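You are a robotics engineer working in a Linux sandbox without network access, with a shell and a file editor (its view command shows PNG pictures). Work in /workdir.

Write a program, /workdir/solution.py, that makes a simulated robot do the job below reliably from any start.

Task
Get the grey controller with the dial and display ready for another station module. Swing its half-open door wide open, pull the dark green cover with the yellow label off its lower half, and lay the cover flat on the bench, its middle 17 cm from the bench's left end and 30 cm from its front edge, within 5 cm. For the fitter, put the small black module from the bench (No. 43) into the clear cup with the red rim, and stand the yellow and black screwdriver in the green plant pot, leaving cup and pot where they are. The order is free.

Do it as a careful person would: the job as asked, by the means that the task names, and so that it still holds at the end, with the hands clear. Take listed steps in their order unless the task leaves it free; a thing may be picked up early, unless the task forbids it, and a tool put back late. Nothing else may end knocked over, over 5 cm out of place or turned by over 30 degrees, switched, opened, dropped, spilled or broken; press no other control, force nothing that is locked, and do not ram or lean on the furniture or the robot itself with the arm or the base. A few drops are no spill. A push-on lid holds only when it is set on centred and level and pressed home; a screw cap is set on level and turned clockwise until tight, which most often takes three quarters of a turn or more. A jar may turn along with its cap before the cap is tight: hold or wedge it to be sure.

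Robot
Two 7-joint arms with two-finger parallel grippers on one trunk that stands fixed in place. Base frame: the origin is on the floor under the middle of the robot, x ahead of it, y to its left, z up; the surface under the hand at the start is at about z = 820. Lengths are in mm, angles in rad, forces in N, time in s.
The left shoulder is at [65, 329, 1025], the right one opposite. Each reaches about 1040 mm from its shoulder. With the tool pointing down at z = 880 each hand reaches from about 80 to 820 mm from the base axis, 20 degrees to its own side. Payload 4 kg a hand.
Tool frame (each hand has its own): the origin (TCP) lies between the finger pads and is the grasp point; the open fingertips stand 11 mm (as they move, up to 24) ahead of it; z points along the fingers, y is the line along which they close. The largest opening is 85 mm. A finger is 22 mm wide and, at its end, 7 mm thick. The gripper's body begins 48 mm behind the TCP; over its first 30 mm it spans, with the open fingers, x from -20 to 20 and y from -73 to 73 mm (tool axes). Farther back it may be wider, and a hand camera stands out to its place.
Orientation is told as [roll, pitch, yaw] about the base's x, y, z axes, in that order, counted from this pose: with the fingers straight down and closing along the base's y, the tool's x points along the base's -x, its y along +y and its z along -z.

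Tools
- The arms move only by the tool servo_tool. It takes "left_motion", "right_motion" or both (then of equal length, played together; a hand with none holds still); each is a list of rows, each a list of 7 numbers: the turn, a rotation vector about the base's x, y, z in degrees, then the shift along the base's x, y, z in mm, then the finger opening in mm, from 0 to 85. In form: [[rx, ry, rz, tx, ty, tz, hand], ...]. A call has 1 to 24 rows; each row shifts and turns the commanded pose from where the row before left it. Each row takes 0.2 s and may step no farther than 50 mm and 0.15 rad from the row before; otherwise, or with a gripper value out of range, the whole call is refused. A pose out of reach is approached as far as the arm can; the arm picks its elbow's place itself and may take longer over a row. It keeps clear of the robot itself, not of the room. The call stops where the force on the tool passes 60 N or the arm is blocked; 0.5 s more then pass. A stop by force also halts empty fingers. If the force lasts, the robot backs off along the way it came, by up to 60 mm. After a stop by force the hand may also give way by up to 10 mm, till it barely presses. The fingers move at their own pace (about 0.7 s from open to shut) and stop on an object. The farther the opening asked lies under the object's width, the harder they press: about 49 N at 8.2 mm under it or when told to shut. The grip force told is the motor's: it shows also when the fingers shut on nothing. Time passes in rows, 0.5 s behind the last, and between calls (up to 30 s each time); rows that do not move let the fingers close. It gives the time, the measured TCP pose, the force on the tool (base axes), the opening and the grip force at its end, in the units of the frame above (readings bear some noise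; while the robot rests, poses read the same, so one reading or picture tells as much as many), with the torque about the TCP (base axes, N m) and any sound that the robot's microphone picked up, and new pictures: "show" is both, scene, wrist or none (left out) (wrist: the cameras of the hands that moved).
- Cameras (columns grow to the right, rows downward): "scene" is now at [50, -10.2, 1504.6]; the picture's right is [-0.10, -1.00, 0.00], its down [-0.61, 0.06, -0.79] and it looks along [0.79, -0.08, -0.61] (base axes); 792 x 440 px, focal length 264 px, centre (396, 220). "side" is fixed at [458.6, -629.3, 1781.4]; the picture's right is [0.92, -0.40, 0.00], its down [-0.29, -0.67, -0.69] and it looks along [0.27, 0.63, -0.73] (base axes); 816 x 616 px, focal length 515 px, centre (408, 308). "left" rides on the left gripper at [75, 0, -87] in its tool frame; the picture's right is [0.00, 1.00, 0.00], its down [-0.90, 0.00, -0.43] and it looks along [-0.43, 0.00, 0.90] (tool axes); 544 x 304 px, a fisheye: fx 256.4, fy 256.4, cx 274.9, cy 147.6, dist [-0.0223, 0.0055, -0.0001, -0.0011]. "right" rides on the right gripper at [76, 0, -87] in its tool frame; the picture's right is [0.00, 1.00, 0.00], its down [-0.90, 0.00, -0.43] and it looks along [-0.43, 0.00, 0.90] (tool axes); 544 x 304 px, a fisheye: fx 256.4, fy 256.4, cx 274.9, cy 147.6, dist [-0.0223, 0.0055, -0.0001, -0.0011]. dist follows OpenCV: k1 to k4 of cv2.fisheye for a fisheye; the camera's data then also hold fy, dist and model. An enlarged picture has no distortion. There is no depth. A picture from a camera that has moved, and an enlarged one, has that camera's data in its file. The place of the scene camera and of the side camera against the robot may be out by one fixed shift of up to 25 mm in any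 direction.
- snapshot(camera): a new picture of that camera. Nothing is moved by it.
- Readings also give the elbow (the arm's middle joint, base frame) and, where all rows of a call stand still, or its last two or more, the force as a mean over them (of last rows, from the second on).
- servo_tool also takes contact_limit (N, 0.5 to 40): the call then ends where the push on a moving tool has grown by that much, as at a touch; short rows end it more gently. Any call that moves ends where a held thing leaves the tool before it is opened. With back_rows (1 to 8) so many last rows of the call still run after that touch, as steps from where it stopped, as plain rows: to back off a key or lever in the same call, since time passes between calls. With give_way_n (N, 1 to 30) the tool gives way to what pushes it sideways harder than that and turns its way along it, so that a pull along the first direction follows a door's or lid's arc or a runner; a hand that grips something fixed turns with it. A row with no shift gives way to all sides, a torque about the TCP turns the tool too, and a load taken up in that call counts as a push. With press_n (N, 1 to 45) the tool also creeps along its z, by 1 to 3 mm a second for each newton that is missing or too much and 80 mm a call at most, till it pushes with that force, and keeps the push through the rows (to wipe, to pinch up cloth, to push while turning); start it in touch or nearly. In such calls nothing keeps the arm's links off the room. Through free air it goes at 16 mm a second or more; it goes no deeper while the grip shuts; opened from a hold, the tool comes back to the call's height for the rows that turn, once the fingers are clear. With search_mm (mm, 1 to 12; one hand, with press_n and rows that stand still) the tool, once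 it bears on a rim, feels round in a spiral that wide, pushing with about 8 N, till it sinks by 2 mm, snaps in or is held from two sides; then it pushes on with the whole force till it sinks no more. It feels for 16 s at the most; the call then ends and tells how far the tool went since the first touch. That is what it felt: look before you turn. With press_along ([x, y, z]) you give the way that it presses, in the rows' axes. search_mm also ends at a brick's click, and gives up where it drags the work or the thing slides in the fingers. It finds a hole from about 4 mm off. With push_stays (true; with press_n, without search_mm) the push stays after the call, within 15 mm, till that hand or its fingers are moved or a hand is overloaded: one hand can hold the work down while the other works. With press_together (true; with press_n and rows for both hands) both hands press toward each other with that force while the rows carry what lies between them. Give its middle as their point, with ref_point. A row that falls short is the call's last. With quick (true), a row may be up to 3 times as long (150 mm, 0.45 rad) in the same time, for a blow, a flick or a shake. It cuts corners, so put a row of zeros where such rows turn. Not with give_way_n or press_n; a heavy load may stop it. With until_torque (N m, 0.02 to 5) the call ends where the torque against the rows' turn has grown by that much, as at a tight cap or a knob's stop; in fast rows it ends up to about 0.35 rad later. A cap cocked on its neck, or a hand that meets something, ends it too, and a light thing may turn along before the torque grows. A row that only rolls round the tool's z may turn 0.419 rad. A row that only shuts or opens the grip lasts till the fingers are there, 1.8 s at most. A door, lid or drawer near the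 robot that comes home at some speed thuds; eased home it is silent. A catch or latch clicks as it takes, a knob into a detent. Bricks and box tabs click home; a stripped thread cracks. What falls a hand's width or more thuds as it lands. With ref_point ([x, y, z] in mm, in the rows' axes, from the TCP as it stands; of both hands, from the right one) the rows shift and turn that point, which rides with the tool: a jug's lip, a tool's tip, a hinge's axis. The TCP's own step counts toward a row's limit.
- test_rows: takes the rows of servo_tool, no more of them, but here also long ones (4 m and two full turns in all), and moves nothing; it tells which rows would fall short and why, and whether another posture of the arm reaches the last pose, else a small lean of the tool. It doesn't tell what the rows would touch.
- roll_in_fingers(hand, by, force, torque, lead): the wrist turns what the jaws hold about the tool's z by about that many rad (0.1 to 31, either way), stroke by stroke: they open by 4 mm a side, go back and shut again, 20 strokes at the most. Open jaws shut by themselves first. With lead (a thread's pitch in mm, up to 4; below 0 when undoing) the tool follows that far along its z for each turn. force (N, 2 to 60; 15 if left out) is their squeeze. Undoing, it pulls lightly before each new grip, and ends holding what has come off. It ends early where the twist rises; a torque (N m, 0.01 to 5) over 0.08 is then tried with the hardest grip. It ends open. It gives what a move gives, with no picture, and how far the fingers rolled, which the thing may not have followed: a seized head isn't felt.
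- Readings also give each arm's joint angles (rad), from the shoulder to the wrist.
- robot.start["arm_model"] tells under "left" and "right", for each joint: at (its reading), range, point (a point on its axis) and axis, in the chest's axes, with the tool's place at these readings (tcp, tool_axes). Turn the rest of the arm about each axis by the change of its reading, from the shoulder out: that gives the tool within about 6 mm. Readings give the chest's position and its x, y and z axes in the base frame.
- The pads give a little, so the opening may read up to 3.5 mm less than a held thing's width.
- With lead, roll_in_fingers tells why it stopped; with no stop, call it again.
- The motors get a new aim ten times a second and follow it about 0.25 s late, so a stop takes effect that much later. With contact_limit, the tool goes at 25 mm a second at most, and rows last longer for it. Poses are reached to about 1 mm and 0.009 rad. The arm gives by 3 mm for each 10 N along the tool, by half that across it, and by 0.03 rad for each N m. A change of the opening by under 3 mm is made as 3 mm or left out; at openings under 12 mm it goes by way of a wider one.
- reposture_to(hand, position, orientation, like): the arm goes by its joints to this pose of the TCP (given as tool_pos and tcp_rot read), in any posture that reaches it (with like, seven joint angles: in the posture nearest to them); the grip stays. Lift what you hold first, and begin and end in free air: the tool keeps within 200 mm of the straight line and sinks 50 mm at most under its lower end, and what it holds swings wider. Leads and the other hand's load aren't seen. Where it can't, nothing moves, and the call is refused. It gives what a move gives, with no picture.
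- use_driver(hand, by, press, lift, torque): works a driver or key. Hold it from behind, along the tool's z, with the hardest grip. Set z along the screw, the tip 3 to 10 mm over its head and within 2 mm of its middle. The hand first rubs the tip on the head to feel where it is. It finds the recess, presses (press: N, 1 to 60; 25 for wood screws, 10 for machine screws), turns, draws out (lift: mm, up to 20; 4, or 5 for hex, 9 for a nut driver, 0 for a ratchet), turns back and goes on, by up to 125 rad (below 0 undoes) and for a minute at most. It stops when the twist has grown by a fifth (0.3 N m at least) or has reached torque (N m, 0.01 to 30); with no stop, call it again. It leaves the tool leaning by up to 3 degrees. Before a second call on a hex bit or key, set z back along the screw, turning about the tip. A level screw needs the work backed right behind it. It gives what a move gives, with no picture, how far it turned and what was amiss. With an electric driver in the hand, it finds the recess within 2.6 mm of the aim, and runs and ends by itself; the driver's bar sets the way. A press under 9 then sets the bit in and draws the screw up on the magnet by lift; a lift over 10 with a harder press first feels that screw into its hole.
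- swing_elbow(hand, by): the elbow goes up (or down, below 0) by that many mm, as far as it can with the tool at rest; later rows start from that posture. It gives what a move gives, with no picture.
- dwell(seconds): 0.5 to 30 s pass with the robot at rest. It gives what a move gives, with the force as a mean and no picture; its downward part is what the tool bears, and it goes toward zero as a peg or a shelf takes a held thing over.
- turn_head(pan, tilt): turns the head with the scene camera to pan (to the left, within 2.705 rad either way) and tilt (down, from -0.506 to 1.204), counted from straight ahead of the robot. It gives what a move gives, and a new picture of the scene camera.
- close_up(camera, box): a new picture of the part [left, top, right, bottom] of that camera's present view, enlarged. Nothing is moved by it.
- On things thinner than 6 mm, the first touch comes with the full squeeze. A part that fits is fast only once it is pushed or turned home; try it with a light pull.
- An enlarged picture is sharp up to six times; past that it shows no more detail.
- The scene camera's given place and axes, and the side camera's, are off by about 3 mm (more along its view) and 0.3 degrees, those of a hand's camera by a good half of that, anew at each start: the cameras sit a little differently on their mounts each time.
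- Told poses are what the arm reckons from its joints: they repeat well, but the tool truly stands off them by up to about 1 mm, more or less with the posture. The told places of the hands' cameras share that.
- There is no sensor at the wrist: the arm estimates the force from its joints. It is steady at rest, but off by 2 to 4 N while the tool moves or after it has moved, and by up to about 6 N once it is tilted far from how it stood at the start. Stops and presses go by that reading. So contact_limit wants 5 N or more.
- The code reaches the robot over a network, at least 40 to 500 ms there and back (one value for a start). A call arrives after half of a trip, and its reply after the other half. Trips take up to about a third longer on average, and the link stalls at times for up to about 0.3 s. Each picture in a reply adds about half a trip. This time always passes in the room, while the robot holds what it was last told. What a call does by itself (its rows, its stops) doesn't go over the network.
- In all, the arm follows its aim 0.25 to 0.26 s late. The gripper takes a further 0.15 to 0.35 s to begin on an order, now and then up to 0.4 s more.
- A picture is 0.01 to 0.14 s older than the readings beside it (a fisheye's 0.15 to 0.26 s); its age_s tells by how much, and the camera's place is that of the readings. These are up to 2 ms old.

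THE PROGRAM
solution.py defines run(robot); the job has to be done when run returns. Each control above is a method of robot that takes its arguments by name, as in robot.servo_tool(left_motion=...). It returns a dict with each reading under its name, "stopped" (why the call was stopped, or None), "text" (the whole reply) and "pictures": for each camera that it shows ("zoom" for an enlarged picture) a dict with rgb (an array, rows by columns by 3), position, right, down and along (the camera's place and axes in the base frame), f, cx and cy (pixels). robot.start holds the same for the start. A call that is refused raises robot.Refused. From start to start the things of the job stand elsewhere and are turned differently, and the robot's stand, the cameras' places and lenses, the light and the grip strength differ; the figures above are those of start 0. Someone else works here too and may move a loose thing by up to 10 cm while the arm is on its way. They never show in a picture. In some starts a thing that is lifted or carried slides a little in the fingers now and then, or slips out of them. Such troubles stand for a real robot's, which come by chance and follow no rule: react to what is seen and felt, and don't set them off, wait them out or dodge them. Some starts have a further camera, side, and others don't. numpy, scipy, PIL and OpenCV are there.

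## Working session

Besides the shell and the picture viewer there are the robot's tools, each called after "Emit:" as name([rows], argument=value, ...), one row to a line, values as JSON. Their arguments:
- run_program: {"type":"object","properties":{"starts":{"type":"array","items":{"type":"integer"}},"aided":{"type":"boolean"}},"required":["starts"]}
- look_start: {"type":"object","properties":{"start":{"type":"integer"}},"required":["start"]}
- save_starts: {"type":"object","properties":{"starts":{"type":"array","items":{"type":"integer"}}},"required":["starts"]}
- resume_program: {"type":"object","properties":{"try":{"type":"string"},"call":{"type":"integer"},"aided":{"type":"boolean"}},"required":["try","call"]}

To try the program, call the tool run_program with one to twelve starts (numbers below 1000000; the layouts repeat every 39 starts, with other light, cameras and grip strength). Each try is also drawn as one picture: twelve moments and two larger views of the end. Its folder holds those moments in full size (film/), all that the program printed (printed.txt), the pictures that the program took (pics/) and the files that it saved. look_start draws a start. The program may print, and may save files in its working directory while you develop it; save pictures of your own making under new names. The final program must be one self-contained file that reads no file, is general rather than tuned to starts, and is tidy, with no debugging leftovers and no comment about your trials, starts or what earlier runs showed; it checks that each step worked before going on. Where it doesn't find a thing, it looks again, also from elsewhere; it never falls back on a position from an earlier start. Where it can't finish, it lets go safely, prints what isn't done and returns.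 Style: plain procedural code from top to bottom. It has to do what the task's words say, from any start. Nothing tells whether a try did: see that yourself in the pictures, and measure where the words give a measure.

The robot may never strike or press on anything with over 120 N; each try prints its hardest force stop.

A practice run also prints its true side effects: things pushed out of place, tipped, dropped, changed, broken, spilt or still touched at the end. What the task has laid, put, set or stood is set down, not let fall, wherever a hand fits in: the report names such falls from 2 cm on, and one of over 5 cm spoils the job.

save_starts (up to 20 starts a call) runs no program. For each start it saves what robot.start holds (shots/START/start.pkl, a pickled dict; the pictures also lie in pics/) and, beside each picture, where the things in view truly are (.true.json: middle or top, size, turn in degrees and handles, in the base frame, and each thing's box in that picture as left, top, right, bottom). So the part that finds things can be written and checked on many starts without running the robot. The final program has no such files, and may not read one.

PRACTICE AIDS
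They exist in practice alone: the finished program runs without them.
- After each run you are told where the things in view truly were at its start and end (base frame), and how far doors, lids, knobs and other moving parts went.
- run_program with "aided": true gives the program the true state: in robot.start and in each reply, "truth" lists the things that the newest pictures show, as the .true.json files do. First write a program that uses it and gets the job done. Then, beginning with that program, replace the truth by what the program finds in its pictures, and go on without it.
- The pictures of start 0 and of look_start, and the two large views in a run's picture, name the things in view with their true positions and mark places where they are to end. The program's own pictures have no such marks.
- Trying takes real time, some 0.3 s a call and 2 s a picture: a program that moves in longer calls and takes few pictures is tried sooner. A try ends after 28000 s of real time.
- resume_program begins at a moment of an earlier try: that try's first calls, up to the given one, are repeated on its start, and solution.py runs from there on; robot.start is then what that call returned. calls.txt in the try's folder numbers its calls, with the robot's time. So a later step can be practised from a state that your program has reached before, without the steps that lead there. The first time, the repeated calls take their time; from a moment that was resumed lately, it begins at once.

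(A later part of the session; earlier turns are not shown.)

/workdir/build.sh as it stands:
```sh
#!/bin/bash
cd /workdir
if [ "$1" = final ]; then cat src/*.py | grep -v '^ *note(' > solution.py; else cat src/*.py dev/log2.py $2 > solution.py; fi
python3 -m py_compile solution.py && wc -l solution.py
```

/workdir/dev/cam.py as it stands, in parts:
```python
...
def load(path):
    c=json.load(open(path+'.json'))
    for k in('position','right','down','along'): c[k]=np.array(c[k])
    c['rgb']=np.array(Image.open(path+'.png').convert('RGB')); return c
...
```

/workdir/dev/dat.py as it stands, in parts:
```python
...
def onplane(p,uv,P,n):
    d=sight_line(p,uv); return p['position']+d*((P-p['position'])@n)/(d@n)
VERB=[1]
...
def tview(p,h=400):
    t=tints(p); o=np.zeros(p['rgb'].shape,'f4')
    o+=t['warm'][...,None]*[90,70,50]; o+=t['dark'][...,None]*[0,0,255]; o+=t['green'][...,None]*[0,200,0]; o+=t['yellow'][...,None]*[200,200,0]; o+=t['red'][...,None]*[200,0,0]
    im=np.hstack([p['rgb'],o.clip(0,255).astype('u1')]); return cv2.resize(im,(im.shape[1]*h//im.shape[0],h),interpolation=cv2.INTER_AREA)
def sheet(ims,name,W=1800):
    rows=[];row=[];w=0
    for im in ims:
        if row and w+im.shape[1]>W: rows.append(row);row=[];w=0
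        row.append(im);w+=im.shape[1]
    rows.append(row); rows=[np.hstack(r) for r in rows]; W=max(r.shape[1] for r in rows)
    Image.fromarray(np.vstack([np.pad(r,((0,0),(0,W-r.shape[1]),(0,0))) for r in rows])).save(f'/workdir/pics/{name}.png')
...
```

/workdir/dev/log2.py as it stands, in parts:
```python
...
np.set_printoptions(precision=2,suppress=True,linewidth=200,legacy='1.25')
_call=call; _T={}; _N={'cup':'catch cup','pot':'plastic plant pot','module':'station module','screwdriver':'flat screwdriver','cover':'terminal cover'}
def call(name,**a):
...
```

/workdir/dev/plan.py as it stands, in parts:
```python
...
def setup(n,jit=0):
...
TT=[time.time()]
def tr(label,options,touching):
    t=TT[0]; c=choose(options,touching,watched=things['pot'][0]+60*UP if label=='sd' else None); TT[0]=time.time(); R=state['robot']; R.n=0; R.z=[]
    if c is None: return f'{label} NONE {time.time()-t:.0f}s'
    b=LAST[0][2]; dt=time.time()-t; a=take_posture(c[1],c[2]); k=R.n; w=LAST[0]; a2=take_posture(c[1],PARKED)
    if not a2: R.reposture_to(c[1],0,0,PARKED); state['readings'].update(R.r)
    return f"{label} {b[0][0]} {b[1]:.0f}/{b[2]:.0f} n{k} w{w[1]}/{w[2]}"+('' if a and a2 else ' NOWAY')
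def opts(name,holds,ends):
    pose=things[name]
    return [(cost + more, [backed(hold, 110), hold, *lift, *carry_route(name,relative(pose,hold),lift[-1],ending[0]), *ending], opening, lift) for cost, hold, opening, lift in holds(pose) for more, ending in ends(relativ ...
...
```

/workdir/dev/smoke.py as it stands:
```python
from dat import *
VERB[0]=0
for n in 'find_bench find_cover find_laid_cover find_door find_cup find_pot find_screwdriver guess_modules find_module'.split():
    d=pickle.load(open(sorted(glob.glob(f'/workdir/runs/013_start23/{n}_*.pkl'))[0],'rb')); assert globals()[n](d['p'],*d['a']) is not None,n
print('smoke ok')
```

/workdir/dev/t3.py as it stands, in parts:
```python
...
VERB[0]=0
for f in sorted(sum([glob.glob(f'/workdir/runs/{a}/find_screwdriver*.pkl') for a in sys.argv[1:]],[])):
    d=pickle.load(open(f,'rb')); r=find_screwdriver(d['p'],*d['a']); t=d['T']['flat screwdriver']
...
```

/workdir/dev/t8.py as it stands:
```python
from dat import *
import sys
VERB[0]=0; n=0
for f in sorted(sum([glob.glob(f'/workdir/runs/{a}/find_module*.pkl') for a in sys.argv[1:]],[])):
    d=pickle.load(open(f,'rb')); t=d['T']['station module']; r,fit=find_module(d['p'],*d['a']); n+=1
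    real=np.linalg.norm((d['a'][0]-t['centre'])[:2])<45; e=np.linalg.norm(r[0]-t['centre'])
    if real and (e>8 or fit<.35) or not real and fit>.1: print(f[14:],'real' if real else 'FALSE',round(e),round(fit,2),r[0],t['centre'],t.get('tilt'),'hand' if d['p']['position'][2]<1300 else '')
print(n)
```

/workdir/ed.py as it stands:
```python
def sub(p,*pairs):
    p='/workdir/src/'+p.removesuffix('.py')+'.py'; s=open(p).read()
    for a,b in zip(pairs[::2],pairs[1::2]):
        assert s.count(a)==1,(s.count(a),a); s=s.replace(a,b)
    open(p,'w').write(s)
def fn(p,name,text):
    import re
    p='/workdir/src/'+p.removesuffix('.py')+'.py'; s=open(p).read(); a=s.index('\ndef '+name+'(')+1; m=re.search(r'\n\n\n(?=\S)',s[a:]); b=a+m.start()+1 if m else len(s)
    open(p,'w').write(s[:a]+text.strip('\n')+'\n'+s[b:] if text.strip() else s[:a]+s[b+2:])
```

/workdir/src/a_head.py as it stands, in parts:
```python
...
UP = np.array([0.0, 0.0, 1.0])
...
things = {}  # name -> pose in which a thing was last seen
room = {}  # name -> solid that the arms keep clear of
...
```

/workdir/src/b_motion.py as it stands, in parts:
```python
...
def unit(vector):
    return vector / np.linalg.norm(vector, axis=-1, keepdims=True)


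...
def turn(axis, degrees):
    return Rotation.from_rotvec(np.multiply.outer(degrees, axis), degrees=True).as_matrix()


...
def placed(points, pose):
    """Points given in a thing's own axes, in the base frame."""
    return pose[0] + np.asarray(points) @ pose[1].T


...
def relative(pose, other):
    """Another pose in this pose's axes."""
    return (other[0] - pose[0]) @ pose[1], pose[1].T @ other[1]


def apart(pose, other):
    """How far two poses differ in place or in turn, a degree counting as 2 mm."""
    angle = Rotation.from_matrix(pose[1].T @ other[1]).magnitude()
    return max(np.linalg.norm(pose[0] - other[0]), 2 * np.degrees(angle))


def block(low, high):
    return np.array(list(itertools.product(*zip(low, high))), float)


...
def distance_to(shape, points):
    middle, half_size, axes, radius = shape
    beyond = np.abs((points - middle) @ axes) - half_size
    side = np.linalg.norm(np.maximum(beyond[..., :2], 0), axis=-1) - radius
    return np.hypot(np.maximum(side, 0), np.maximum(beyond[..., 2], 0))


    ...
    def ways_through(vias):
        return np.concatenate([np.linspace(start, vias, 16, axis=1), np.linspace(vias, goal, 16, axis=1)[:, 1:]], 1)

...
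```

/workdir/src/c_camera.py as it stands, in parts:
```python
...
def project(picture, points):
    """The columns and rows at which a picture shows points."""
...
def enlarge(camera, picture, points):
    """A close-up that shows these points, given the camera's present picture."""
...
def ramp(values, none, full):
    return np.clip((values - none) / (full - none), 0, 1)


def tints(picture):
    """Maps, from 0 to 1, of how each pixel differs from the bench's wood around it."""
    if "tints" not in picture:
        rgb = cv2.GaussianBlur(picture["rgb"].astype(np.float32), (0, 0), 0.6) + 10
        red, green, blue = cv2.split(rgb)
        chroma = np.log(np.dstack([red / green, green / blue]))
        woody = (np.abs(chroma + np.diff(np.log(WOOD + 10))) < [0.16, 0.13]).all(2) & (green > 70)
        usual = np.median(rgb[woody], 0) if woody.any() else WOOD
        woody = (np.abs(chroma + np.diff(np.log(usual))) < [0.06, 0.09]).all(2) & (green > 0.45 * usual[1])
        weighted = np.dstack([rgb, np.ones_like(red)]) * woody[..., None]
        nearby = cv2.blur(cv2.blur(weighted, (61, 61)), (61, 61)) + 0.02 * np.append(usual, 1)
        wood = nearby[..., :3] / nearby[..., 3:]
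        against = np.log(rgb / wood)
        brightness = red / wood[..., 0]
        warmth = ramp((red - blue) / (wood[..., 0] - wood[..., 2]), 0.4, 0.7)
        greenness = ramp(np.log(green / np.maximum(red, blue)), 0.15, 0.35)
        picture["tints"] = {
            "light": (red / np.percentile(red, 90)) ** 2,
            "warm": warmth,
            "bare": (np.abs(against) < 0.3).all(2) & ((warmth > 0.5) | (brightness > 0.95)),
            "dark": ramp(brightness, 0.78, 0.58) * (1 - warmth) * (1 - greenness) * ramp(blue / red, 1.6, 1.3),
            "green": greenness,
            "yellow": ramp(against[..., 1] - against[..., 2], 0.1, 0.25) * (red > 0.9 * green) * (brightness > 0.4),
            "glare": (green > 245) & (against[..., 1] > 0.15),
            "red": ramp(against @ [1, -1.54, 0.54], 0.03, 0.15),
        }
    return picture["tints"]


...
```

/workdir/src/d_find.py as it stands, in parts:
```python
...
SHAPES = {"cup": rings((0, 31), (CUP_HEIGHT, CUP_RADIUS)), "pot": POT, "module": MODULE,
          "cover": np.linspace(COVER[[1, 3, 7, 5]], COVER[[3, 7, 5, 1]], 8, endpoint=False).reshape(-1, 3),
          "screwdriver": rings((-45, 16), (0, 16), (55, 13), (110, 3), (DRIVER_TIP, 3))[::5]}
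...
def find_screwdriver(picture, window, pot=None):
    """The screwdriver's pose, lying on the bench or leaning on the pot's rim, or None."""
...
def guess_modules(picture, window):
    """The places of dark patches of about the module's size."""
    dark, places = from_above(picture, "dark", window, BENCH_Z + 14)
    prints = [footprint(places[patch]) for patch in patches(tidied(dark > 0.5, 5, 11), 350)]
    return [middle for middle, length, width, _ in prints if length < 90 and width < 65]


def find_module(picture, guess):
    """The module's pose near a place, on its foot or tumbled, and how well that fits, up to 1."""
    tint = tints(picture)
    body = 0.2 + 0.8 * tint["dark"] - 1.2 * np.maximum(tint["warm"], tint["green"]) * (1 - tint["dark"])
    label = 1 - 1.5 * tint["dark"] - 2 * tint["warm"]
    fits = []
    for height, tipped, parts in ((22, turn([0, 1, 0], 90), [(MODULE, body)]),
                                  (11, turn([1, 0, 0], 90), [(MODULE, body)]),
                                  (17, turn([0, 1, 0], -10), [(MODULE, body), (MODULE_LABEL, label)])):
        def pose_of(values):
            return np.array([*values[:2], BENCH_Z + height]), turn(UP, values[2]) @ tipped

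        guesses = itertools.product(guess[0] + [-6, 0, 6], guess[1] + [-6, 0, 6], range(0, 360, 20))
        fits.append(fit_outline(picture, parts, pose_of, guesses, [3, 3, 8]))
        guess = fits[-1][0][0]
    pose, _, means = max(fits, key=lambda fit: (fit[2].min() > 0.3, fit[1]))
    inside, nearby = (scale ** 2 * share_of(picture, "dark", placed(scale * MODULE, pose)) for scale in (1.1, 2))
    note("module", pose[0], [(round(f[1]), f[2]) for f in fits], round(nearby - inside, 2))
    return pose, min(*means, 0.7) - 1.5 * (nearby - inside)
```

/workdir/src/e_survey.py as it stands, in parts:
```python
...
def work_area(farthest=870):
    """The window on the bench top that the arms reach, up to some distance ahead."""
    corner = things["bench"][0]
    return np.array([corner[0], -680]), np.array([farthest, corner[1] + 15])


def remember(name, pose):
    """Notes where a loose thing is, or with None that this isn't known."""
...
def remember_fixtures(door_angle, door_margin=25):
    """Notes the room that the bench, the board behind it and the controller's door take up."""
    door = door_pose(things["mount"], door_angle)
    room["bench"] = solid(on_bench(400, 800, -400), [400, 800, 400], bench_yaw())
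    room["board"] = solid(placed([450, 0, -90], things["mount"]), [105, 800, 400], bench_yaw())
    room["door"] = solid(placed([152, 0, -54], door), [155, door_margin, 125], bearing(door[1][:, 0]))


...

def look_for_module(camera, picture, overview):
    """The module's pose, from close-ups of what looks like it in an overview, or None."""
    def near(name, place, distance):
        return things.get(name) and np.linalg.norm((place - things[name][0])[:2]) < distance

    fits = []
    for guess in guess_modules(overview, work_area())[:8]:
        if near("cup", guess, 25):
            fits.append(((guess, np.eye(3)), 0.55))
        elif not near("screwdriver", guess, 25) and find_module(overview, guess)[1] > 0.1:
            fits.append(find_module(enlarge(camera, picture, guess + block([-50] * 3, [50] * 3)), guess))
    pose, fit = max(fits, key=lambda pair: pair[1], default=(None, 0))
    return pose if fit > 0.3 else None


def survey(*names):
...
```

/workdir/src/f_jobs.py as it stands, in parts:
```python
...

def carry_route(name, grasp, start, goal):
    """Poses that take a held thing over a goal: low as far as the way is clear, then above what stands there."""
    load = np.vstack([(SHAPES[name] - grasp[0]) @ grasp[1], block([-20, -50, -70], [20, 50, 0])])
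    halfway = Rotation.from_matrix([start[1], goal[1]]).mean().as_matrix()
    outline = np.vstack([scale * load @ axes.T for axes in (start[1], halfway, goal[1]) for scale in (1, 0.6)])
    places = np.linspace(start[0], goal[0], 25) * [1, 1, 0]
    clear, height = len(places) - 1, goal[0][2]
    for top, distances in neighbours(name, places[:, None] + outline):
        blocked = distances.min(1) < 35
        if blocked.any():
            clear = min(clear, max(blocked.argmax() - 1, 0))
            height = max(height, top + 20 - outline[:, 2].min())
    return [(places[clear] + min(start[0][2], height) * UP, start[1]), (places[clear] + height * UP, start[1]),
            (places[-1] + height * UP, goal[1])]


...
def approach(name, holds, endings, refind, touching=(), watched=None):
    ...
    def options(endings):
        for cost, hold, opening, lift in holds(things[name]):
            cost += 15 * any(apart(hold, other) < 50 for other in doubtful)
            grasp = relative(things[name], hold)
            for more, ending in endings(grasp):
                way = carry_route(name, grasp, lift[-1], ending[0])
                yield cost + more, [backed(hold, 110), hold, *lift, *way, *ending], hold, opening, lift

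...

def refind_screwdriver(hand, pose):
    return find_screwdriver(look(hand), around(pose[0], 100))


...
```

View /workdir/pics/v2.png

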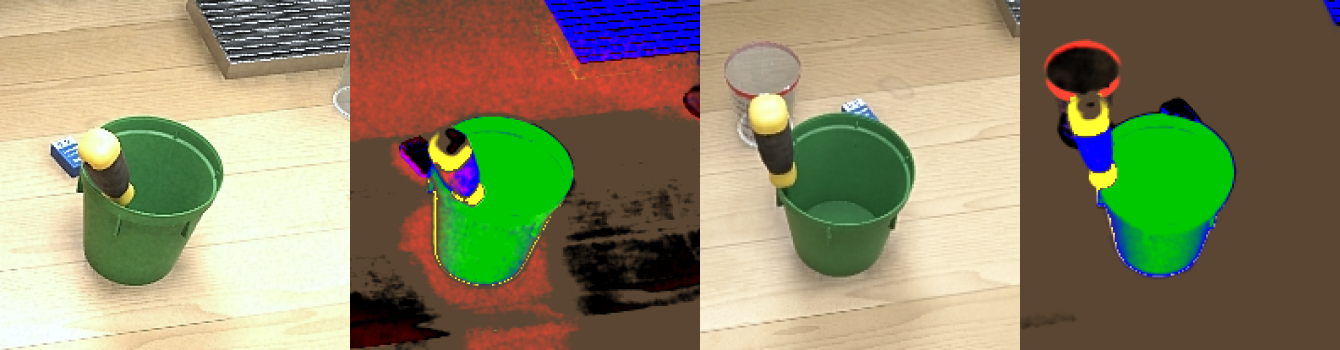

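```bash
cd /workdir && cat > /tmp/e4.py <<'E'
from ed import *
sub('c_camera','''        warmth = ramp((red - blue) / (wood[..., 0] - wood[..., 2]), 0.4, 0.7)
''','''        fully_warm = np.maximum(wood[..., 0] - wood[..., 2], 0.3 * (wood[..., 0] - red))  # glare pales the wood
        warmth = ramp((red - blue) / fully_warm, 0.4, 0.7)
''')
sub('d_find','min(*means, 0.7) - 1.5','min(2 * means[0] - 0.6, 0.7) - 1.5')
fn('e_survey','look_for_module','''def look_for_module(camera, picture, overview):
    """The module's pose, from close-ups of what looks like it in an overview, or None."""
    cup, screwdriver = things.get("cup"), things.get("screwdriver")
    fits = []
    for guess in guess_modules(overview, work_area())[:8]:
        sight = unit(guess - overview["position"])
        if screwdriver and np.linalg.norm(np.cross(screwdriver[0] - guess, sight)) < 22:
            continue
        if cup and np.linalg.norm((guess - cup[0])[:2]) < 25:
            fits.append(((guess, np.eye(3)), 0.55))
        elif find_module(overview, guess)[1] > 0.05:
            fits.append(find_module(enlarge(camera, picture, guess + block([-50] * 3, [50] * 3)), guess))
    pose, fit = max(fits, key=lambda pair: pair[1], default=(None, 0))
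    return pose if fit > 0.3 else None
''')
sub('f_jobs','def carry_route(','''def finger_room(name, hold, opening):
    """How far the open fingers stay from the other loose things."""
    outline = [[x, side * (opening / 2 + y), z]
               for x in (-13, 0, 13) for side in (1, -1) for y, z in ((8, 20), (17, 0), (29, -20), (32, -40))]
    return min((distance_to(shape, placed(outline, hold)).min()
                for other, shape in room.items() if other in SHAPES and other != name), default=np.inf)


def carry_route(''','''            cost += 15 * any(apart(hold, other) < 50 for other in doubtful)
            grasp = relative(things[name], hold)
            for more, ending in endings(grasp):
''','''            gap, grasp = finger_room(name, hold, opening), relative(things[name], hold)
            cost += 3 * max(12 - gap, 0) + 15 * any(apart(hold, other) < 50 for other in doubtful)
            for more, ending in endings(grasp) if gap > 0 else ():
''')
E
PYTHONPATH=/workdir python3 /tmp/e4.py; cd dev; cat > t9.py <<'E'
from dat import *
import dat,sys
L=[]
dat.note=lambda *a: L.append(a)
rows=[]
for f in sorted(sum([glob.glob(f'/workdir/runs/{a}/find_screwdriver*.pkl') for a in sys.argv[1:]],[])):
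    d=pickle.load(open(f,'rb')); t=d['T']['flat screwdriver']; key=(f.split('/')[3],tuple(t['centre']),tuple((d['p']['position']//30)))
    if key in rows: continue
    rows.append(key); L.clear(); r=find_screwdriver(d['p'],*d['a'])
    e=None if r is None else round(np.linalg.norm(placed([0,0,59],r)-t['centre']))
    hand=d['p']['position'][2]<1400
    if e is None and not hand or e is not None and (e>14 or L[-1][2].sum()<(1.5 if t['centre'][2]<860 else .8)): print(f[14:].replace('find_screwdriver',''),'hand' if hand else 'head',e,t['centre'],L and L[-1][2].round(2).tolist())
print(len(rows))
E
(OMP_NUM_THREADS=1 python3 -W ignore t9.py '018*' '015*' > /tmp/a.txt &  OMP_NUM_THREADS=1 python3 -W ignore t9.py '017*' '013*' > /tmp/b.txt; wait); cat /tmp/a.txt /tmp/b.txt
```

```text
018_start35/_188_070.pkl head 11 [563.0, -249.0, 921.0] [0.3, 0.05, 0.01]
018_start38/_127_050.pkl head None [145.0, -165.0, 747.0] [-1.0, -1.0, -1.0]
44
013_start22/_085_035.pkl hand 3 [387.0, -129.0, 835.0] [0.76, -0.06, 0.11, 0.39]
013_start27/_073_025.pkl hand 27 [417.0, -177.0, 835.0] [0.84, 0.92, 0.61, 1.2]
013_start27/_079_028.pkl head 3 [415.0, -177.0, 835.0] [0.69, 0.18, 0.76, -0.25]
017_start34/_155_056.pkl head 6 [580.0, -227.0, 833.0] [0.64, -0.55, 0.82, 0.55]
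017_start35/_101_037.pkl head None [608.0, -146.0, 835.0] [-0.67, -0.14, -0.98]
66
```

```bash
cd /workdir && PYTHONPATH=/workdir python3 -c "
from ed import *
sub('d_find','if means[0] > 0.22 and sum(ends) > 0.35:','if means[0] > 0.22 and means.sum() > 0 and sum(ends) > 0.35:')" && cd dev && cat > plan3.py <<'E'
from plan import *
for n,c,y in ((35,(882,-46),-93),(35,(882,-46),-130),(35,(820,0),-150),(32,(847,-9),-105),(32,(800,-9),-50),(29,(818,129),-81),(29,(750,129),-170)):
    setup(n); remember_fixtures(160); del room['module'],room['screwdriver']
    remember('cover',(np.array([*c,823.]),turn(UP,y))); TT[0]=time.time()
    print(n,c,y,tr('cov',opts('cover',cover_holds,onto_goal),['cover','board']),flush=True)
E
OMP_NUM_THREADS=1 python3 -W ignore plan3.py
```

```text
35 (882, -46) -93 cov l 7/16 n2 w1945/70
35 (882, -46) -130 cov l 7/15 n2 w1823/70
35 (820, 0) -150 cov l 7/18 n2 w1690/70
32 (847, -9) -105 cov l 8/18 n3 w1840/70
32 (800, -9) -50 cov r 4/11 n3 w1526/72
29 (818, 129) -81 cov l 4/11 n2 w1586/48
29 (750, 129) -170 cov l 4/12 n2 w1420/54
```

```bash
cd /workdir && grep -n -A26 '^== open_door$' runs/018_start9/printed.txt | sed 's/array(//g; s/, */,/g; s/  */ /g; s/ g0\.[0-9]//' | cut -c1-260; grep -B4 -A6 -m1 '!!' runs/018_start9/printed.txt | sed 's/array(//g; s/, */,/g; s/  */ /g; s/ g0\.[0-9]//' | cut -c1-260
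```

```text
50:== open_door
51- . choose 36 ('left',5.5,14.6,[ 1.05,0.45,0.07,1.76,1.89,1.53,-0.68]))
52- . way 5422 24 [ 0.43 -1.18 -0.3 1.99 1.89 1.59 -0.05]
53- !! reposture_to it found no way there; nothing moved
54- [27] 68.2 repos l p[149.2,580.4,1429.4] w85.1 F[2.3,1.6,0.3] dq 0.02 
55- !! reposture_to it found no way there; nothing moved
56- [29] 76.3 repos l p[63.1,559.9,1506.3] w85.1 F[3.6,1.3,0.5] dq 2.61 
57- . way 35635 -55 [ 0.01 -1.03 0.6 1.72 -0.02 0.62 1.03]
58- [30] 80.3 repos l p[157.9,630.3,1491.2] w85.1 F[4.2,0.8,0.4] dq 1.43 
59- . way 4736 31 [ 0.8 0.46 -0.5 1.06 0.83 1.63 0.15]
60- [31] 86.9 repos l p[481.9,210.3,1157.4] w85.1 F[0.5,1.1,0.1] dq 0.01 
61- [32] 89.8 repos l p[458.4,-47.2,1180.1] w85.1 F[1.4,0.5,0.3] dq 0.04 
62- !! reposture_to it found no way there; nothing moved
63- [34] 92.8 repos l p[545.0,49.4,1219.8] w85.1 F[3.7,0.8,0.2] dq 0.00 
64- !! reposture_to it found no way there; nothing moved
65- [36] 95.2 repos l p[567.0,68.9,1262.9] w85.1 F[3.7,1.5,0.1] dq 0.01 
66- [37] 97.2 repos l p[572.7,63.0,1296.7] w85.1 F[5.0,0.2,-0.6] dq 0.01 
67- . choose 1 ('left',5.5,11.6,[ 1.04,0.45,0.05,1.76,1.9 ,1.53,-0.67]))
68- [38] 99.6 servo l p[572.8,62.9,1296.3] w0.0 g29.5 F[4.9,0.2,-0.6] 
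69- T controller door [778.0,241.0,1277.0] None None 96.0
70- [39] 105.3 servo l p[655.4,234.2,1325.3] w0.0 g29.2 F[4.1,-0.4,-0.6] 
71- T controller door [858.0,345.0,1277.0] None None 147.5
72- [40] 111.0 servo l p[783.6,420.4,1325.7] w0.0 g29.4 F[3.6,-0.2,-0.3] 
73- T controller door [892.0,358.0,1277.0] None None 161.5
74- [41] 113.2 servo l p[838.7,443.2,1324.6] w0.0 g29.6 F[3.7,-0.4,-0.3] 
75- [42] 115.3 servo l p[754.4,395.0,1299.7] w0.0 g29.8 F[4.9,0.5,0.3] 
76-== open_door -> None 8
 [10] 32.1 repos r p[630.1,-251.7,1176.1] w85.1 F[-0.5,1.3,1.0] dq 0.02 
 [11] 33.8 repos r p[604.2,-130.0,1207.4] w85.1 F[-0.9,1.0,-0.4] dq 0.02 
 [12] 36.5 repos r p[691.0,-90.9,1218.1] w85.1 F[0.4,1.8,0.0] dq 0.01 
 [13] 38.6 servo r p[745.2,-59.5,1224.2] w85.1 F[-1.1,1.1,-0.7] 
 !! reposture_to it found no way there; nothing moved
 [15] 40.8 repos r p[751.2,-52.9,1224.1] w85.1 F[-0.5,0.7,-1.3] dq 0.03 
 [16] 42.5 repos r p[749.8,-47.5,1222.1] w85.1 F[-1.7,0.6,-1.0] dq 0.02 
 . choose 1 ('right',0.0,5.0,[-0.25,0.72,-0.87,1.77,0.17,-0.84,0.4 ]))
 [17] snapshot right
 [18] close_up right
 . way 1879 72 [-0.71 0.4 -1.11 1.61 0.14 0.47 -0.24]
```

```bash
cd /workdir && grep -h '\. way' runs/01[78]_*/printed.txt | awk '{gsub(/[\[\]]/," "); if ($6<0.2 || $4<20 || $3>4500) print}' | head -20; grep -h '\. way' runs/01[78]_*/printed.txt | wc -l; PYTHONPATH=/workdir python3 -c "
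from ed import *
sub('b_motion','''        ways = ways_through(vias)
''','''        vias[:, 1] = np.maximum(vias[:, 1], 0.25)  # past an upright shoulder the arm picks its own way
        ways = ways_through(vias)
''')"; cd dev; (OMP_NUM_THREADS=1 python3 -W ignore plan.py 0 '[9,37,29,35,0,1,2]' > /tmp/a.txt &  OMP_NUM_THREADS=1 python3 -W ignore plan.py 0 '[3,4,7,8,10,11,12]' > /tmp/b.txt; wait); cat /tmp/a.txt /tmp/b.txt
```

```text
  . way 1518 18  -1.54  0.46 -1.07  1.71 -0.48  1.61 -1.87 
  . way 2547 11  -0.2   0.22 -0.54  1.58 -0.09  1.13 -0.22 
  . way 2256 5   0.04  0.48 -0.46  1.12  0.04  1.22 -0.17 
  . way 2516 27  -0.25 -0.96  0.42  2.09  0.5   0.76  1.5  
  . way 2802 11  -0.45  0.33 -1.51  1.47  0.67  1.41  1.23 
  . way 5261 28   0.44 -0.9  -0.41  2.15  1.99  1.43  0.01 
  . way 2145 18   0.12  0.38 -0.07  1.51 -0.46  0.97 -0.65 
  . way 2271 -2   0.51  0.6   0.61  1.23 -0.61  1.29 -0.64 
  . way 1538 43  -0.21 -0.39  0.65  2.05  0.52  0.66 -0.04 
  . way 1465 49  -0.39 -0.39  0.4   1.84  0.55  1.06  0.19 
  . way 1511 19  -1.54  0.46 -1.07  1.71 -0.49  1.62 -1.87 
  . way 2588 26  -0.29 -0.79  0.35  2.12  0.6   0.64  1.52 
  . way 2067 13   0.21  0.38 -0.79  1.24  0.11  1.55  0.18 
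  . way 2884 11   0.4   0.21 -0.12  1.54 -0.05  1.31 -1.22 
  . way 932 17  -1.05  0.23 -0.18  1.77 -0.66  1.49 -0.16 
  . way 1518 18  -1.54  0.46 -1.07  1.71 -0.48  1.61 -1.87 
  . way 5292 28   0.43 -0.9  -0.42  2.14  2.    1.43  0.   
  . way 2893 10  -0.23  0.38 -1.54  1.39  0.17  1.61  0.22 
  . way 1511 19  -1.54  0.46 -1.07  1.71 -0.49  1.62 -1.87 
  . way 2598 25  -0.29 -0.78  0.35  2.12  0.6   0.64  1.52 
360
9  [540. 170.] look r 0/11 n14 w1849/72 | door l 6/14 n3 w2154/41 | mod r 7/14 n2 w1600/52 | sd r 1/11 n3 w1987/54 | cov l 0/9 n3 w1584/70
37  [540. 170.] look r 0/11 n13 w1823/72 | door l 6/14 n3 w2920/39 | mod l 0/7 n2 w1254/72 | sd r 2/10 n3 w1624/52 | cov l 0/9 n2 w1588/70
29  [490. 220.] look r 0/11 n14 w1866/72 | door l 2/20 n3 w1974/51 | mod l 0/7 n2 w1175/72 | sd r 2/12 n3 w2191/38 | cov l 0/9 n3 w1534/70
35  [590. 120.] look r 0/11 n14 w1746/72 | door l 2/10 n3 w1860/45 | mod l 3/10 n2 w1369/68 | sd r 2/10 n3 w1920/52 | cov l 0/10 n3 w1658/70
0  [590.  20.] look r 2/10 n2 w1294/72 | door l 3/11 n3 w2464/32 | mod r 0/7 n2 w1458/55 | sd r 1/10 n2 w1512/54 | cov r 0/12 n2 w1554/70
1  [490.  70.] look r 0/11 n13 w1728/72 | door l 2/18 n3 w5698/27 | mod l 0/7 n2 w1484/48 | sd l 2/12 n3 w1822/54 | cov r 1/16 n3 w1509/70
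2  [490. 120.] look r 0/11 n13 w1720/72 | door l 4/19 n3 w2248/35 | mod l 0/7 n2 w1296/72 | sd r 2/14 n3 w1405/52 | cov r 0/12 n4 w1996/54
3  [540. 170.] look r 0/11 n14 w1849/72 | door l 6/14 n3 w2156/41 | mod l 0/7 n2 w1291/53 | sd r 1/13 n3 w1760/54 | cov l 0/9 n3 w1584/70
4  [540. 120.] look r 0/11 n13 w1785/72 | door l 3/16 n3 w2484/34 | mod r 3/11 n3 w1660/42 | sd r 2/15 n14 w3266/32 | cov l 0/9 n3 w1633/71
7  [490. 120.] look r 0/11 n13 w1745/71 | door l 4/19 n3 w2495/35 | mod l 0/7 n2 w1292/72 | sd r 1/10 n3 w1698/54 | cov r 0/12 n13 w1926/55
8  [490. 120.] look r 0/11 n14 w1709/72 | door l 4/19 n3 w2477/35 | mod l 0/7 n2 w1287/65 | sd r 2/14 n3 w1927/52 | cov r 0/12 n14 w1996/53
10  [490. 120.] look r 0/11 n13 w1722/72 | door l 4/19 n3 w2321/35 | mod l 3/10 n2 w1328/49 | sd r 2/13 n3 w1797/54 | cov r 0/12 n14 w1915/54
11  [490. 120.] look r 0/11 n14 w1789/72 | door l 4/19 n3 w2809/35 | mod l 0/7 n2 w1292/72 | sd l 1/10 n3 w1534/54 | cov r 0/12 n14 w1995/61
12  [490. 120.] look r 0/11 n13 w1720/72 | door l 4/19 n3 w2256/35 | mod r 0/7 n2 w1503/72 | sd l 4/18 n3 w1796/53 | cov r 0/12 n4 w1996/54
```

```bash
cd /workdir; ./build.sh final; cp solution.py dev/final_v2.py; awk 'length>120' solution.py; cd dev; OMP_NUM_THREADS=1 python3 -W ignore smoke.py; OMP_NUM_THREADS=1 timeout 500 python3 -W ignore t8.py '018_start3[457]' | cut -c1-140 | tail -12
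```

```text
1351 solution.py
smoke ok
018_start34/find_module_180_063.pkl FALSE 305 0.33 [ 594.1 -449.9  831. ] [639.0, -148.0, 835.0] 90 
018_start34/find_module_181_064.pkl FALSE 304 0.14 [ 595.1 -449.2  831. ] [639.0, -148.0, 835.0] 90 
018_start35/find_module_056_025.pkl real 8 0.41 [506.9   2.1 837. ] [499.0, 4.0, 837.0] 10 
018_start35/find_module_075_034.pkl real 2 0.33 [387.2 -95.9 837. ] [385.0, -96.0, 837.0] 10 
018_start35/find_module_096_041.pkl real 8 0.7 [ 359.8 -143.6  831. ] [355.0, -139.0, 836.0] 158 
56
```

```bash
cd /workdir/dev; cat > t10.py <<'E'
from dat import *
import dat,sys
L=[]; dat.note=lambda *a: L.append(a); seen=[]; ims=[]
for f in sorted(sum([glob.glob(f'/workdir/runs/{a}/find_module*.pkl') for a in sys.argv[2:]],[])):
    if '013_start17' in f: continue
    d=pickle.load(open(f,'rb')); t=d['T']['station module']; p=d['p']; key=(f.split('/')[3],tuple(d['a'][0]//25),p['f']//700)
    if key in seen: continue
    seen.append(key); r,fit=find_module(p,*d['a']); real=np.linalg.norm((d['a'][0]-t['centre'])[:2])<45
    over=p['f']<2000 and p['position'][2]>1400 or p['f']<300
    if real and fit<(.25 if over else .5) or not real and fit>.15 and not over:
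        print(f[14:].replace('find_module',''),'real' if real else 'FALSE','over' if over else 'zoom',round(fit,2),[m[1].round(2).tolist() for m in L[-1][2]],L[-1][3])
        q=project(p,r[0]+block([-35]*3,[35]*3)); lo=q.min(0).astype(int).clip(0); hi=q.max(0).astype(int); T=tints(p)
        c=dict(p,rgb=p['rgb'][lo[1]:hi[1],lo[0]:hi[0]],tints={k:v[lo[1]:hi[1],lo[0]:hi[0]] for k,v in T.items()}); ims.append(tview(c,160).clip(0,255).astype('u1'))
print(len(seen)); sheet(ims,sys.argv[1],1500)
E
(OMP_NUM_THREADS=1 python3 -W ignore t10.py v1 '018*' > /tmp/a.txt &  OMP_NUM_THREADS=1 python3 -W ignore t10.py v2 '017*' '013*' '012*' > /tmp/b.txt; wait); cat /tmp/a.txt /tmp/b.txt
```

```text
018_start6/_148_061.pkl real zoom 0.39 [[0.93], [0.89], [0.89, -0.5]] 0.21
018_start9/_057_016.pkl real zoom 0.22 [[0.31], [0.42], [0.39, 0.86]] -0.02
018_start9/_235_092.pkl FALSE zoom 0.5 [[0.42], [0.58], [0.64, -0.07]] 0.04
101
012_start13/_044_017.pkl real zoom 0.28 [[0.33], [0.44], [0.42, 0.84]] -0.02
013_start27/_051_016.pkl real zoom 0.29 [[0.32], [0.45], [0.43, 0.85]] -0.02
017_start36/_056_023.pkl real zoom 0.45 [[0.48], [0.52], [0.6, -0.49]] -0.0
017_start37/_239_082.pkl FALSE zoom 0.43 [[0.75], [0.62], [0.67, -0.53]] 0.18
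017_start5/_184_066.pkl FALSE zoom 0.31 [[0.76], [0.67], [0.74, -0.5]] 0.26
167
```

View /workdir/pics/v1.png

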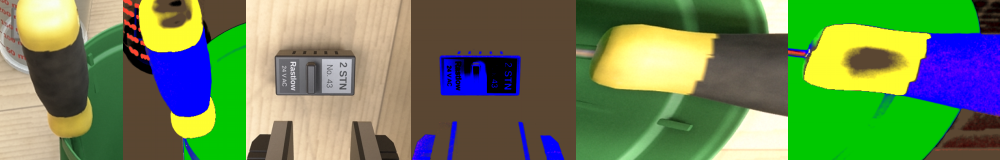

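```bash
cd /workdir && PYTHONPATH=/workdir python3 -c "
from ed import *
sub('d_find','min(2 * means[0] - 0.6, 0.7)','min(means[0], 0.7)')
sub('e_survey','sight)) < 22:','sight)) < 30:','[1] > 0.05:','[1] > 0.1:','return pose if fit > 0.3 else None','return pose if fit > 0.39 else None')"; ./build.sh final; cp solution.py dev/final_v2.py; cd dev; OMP_NUM_THREADS=1 python3 -W ignore smoke.py
```

```text
1351 solution.py
smoke ok
```

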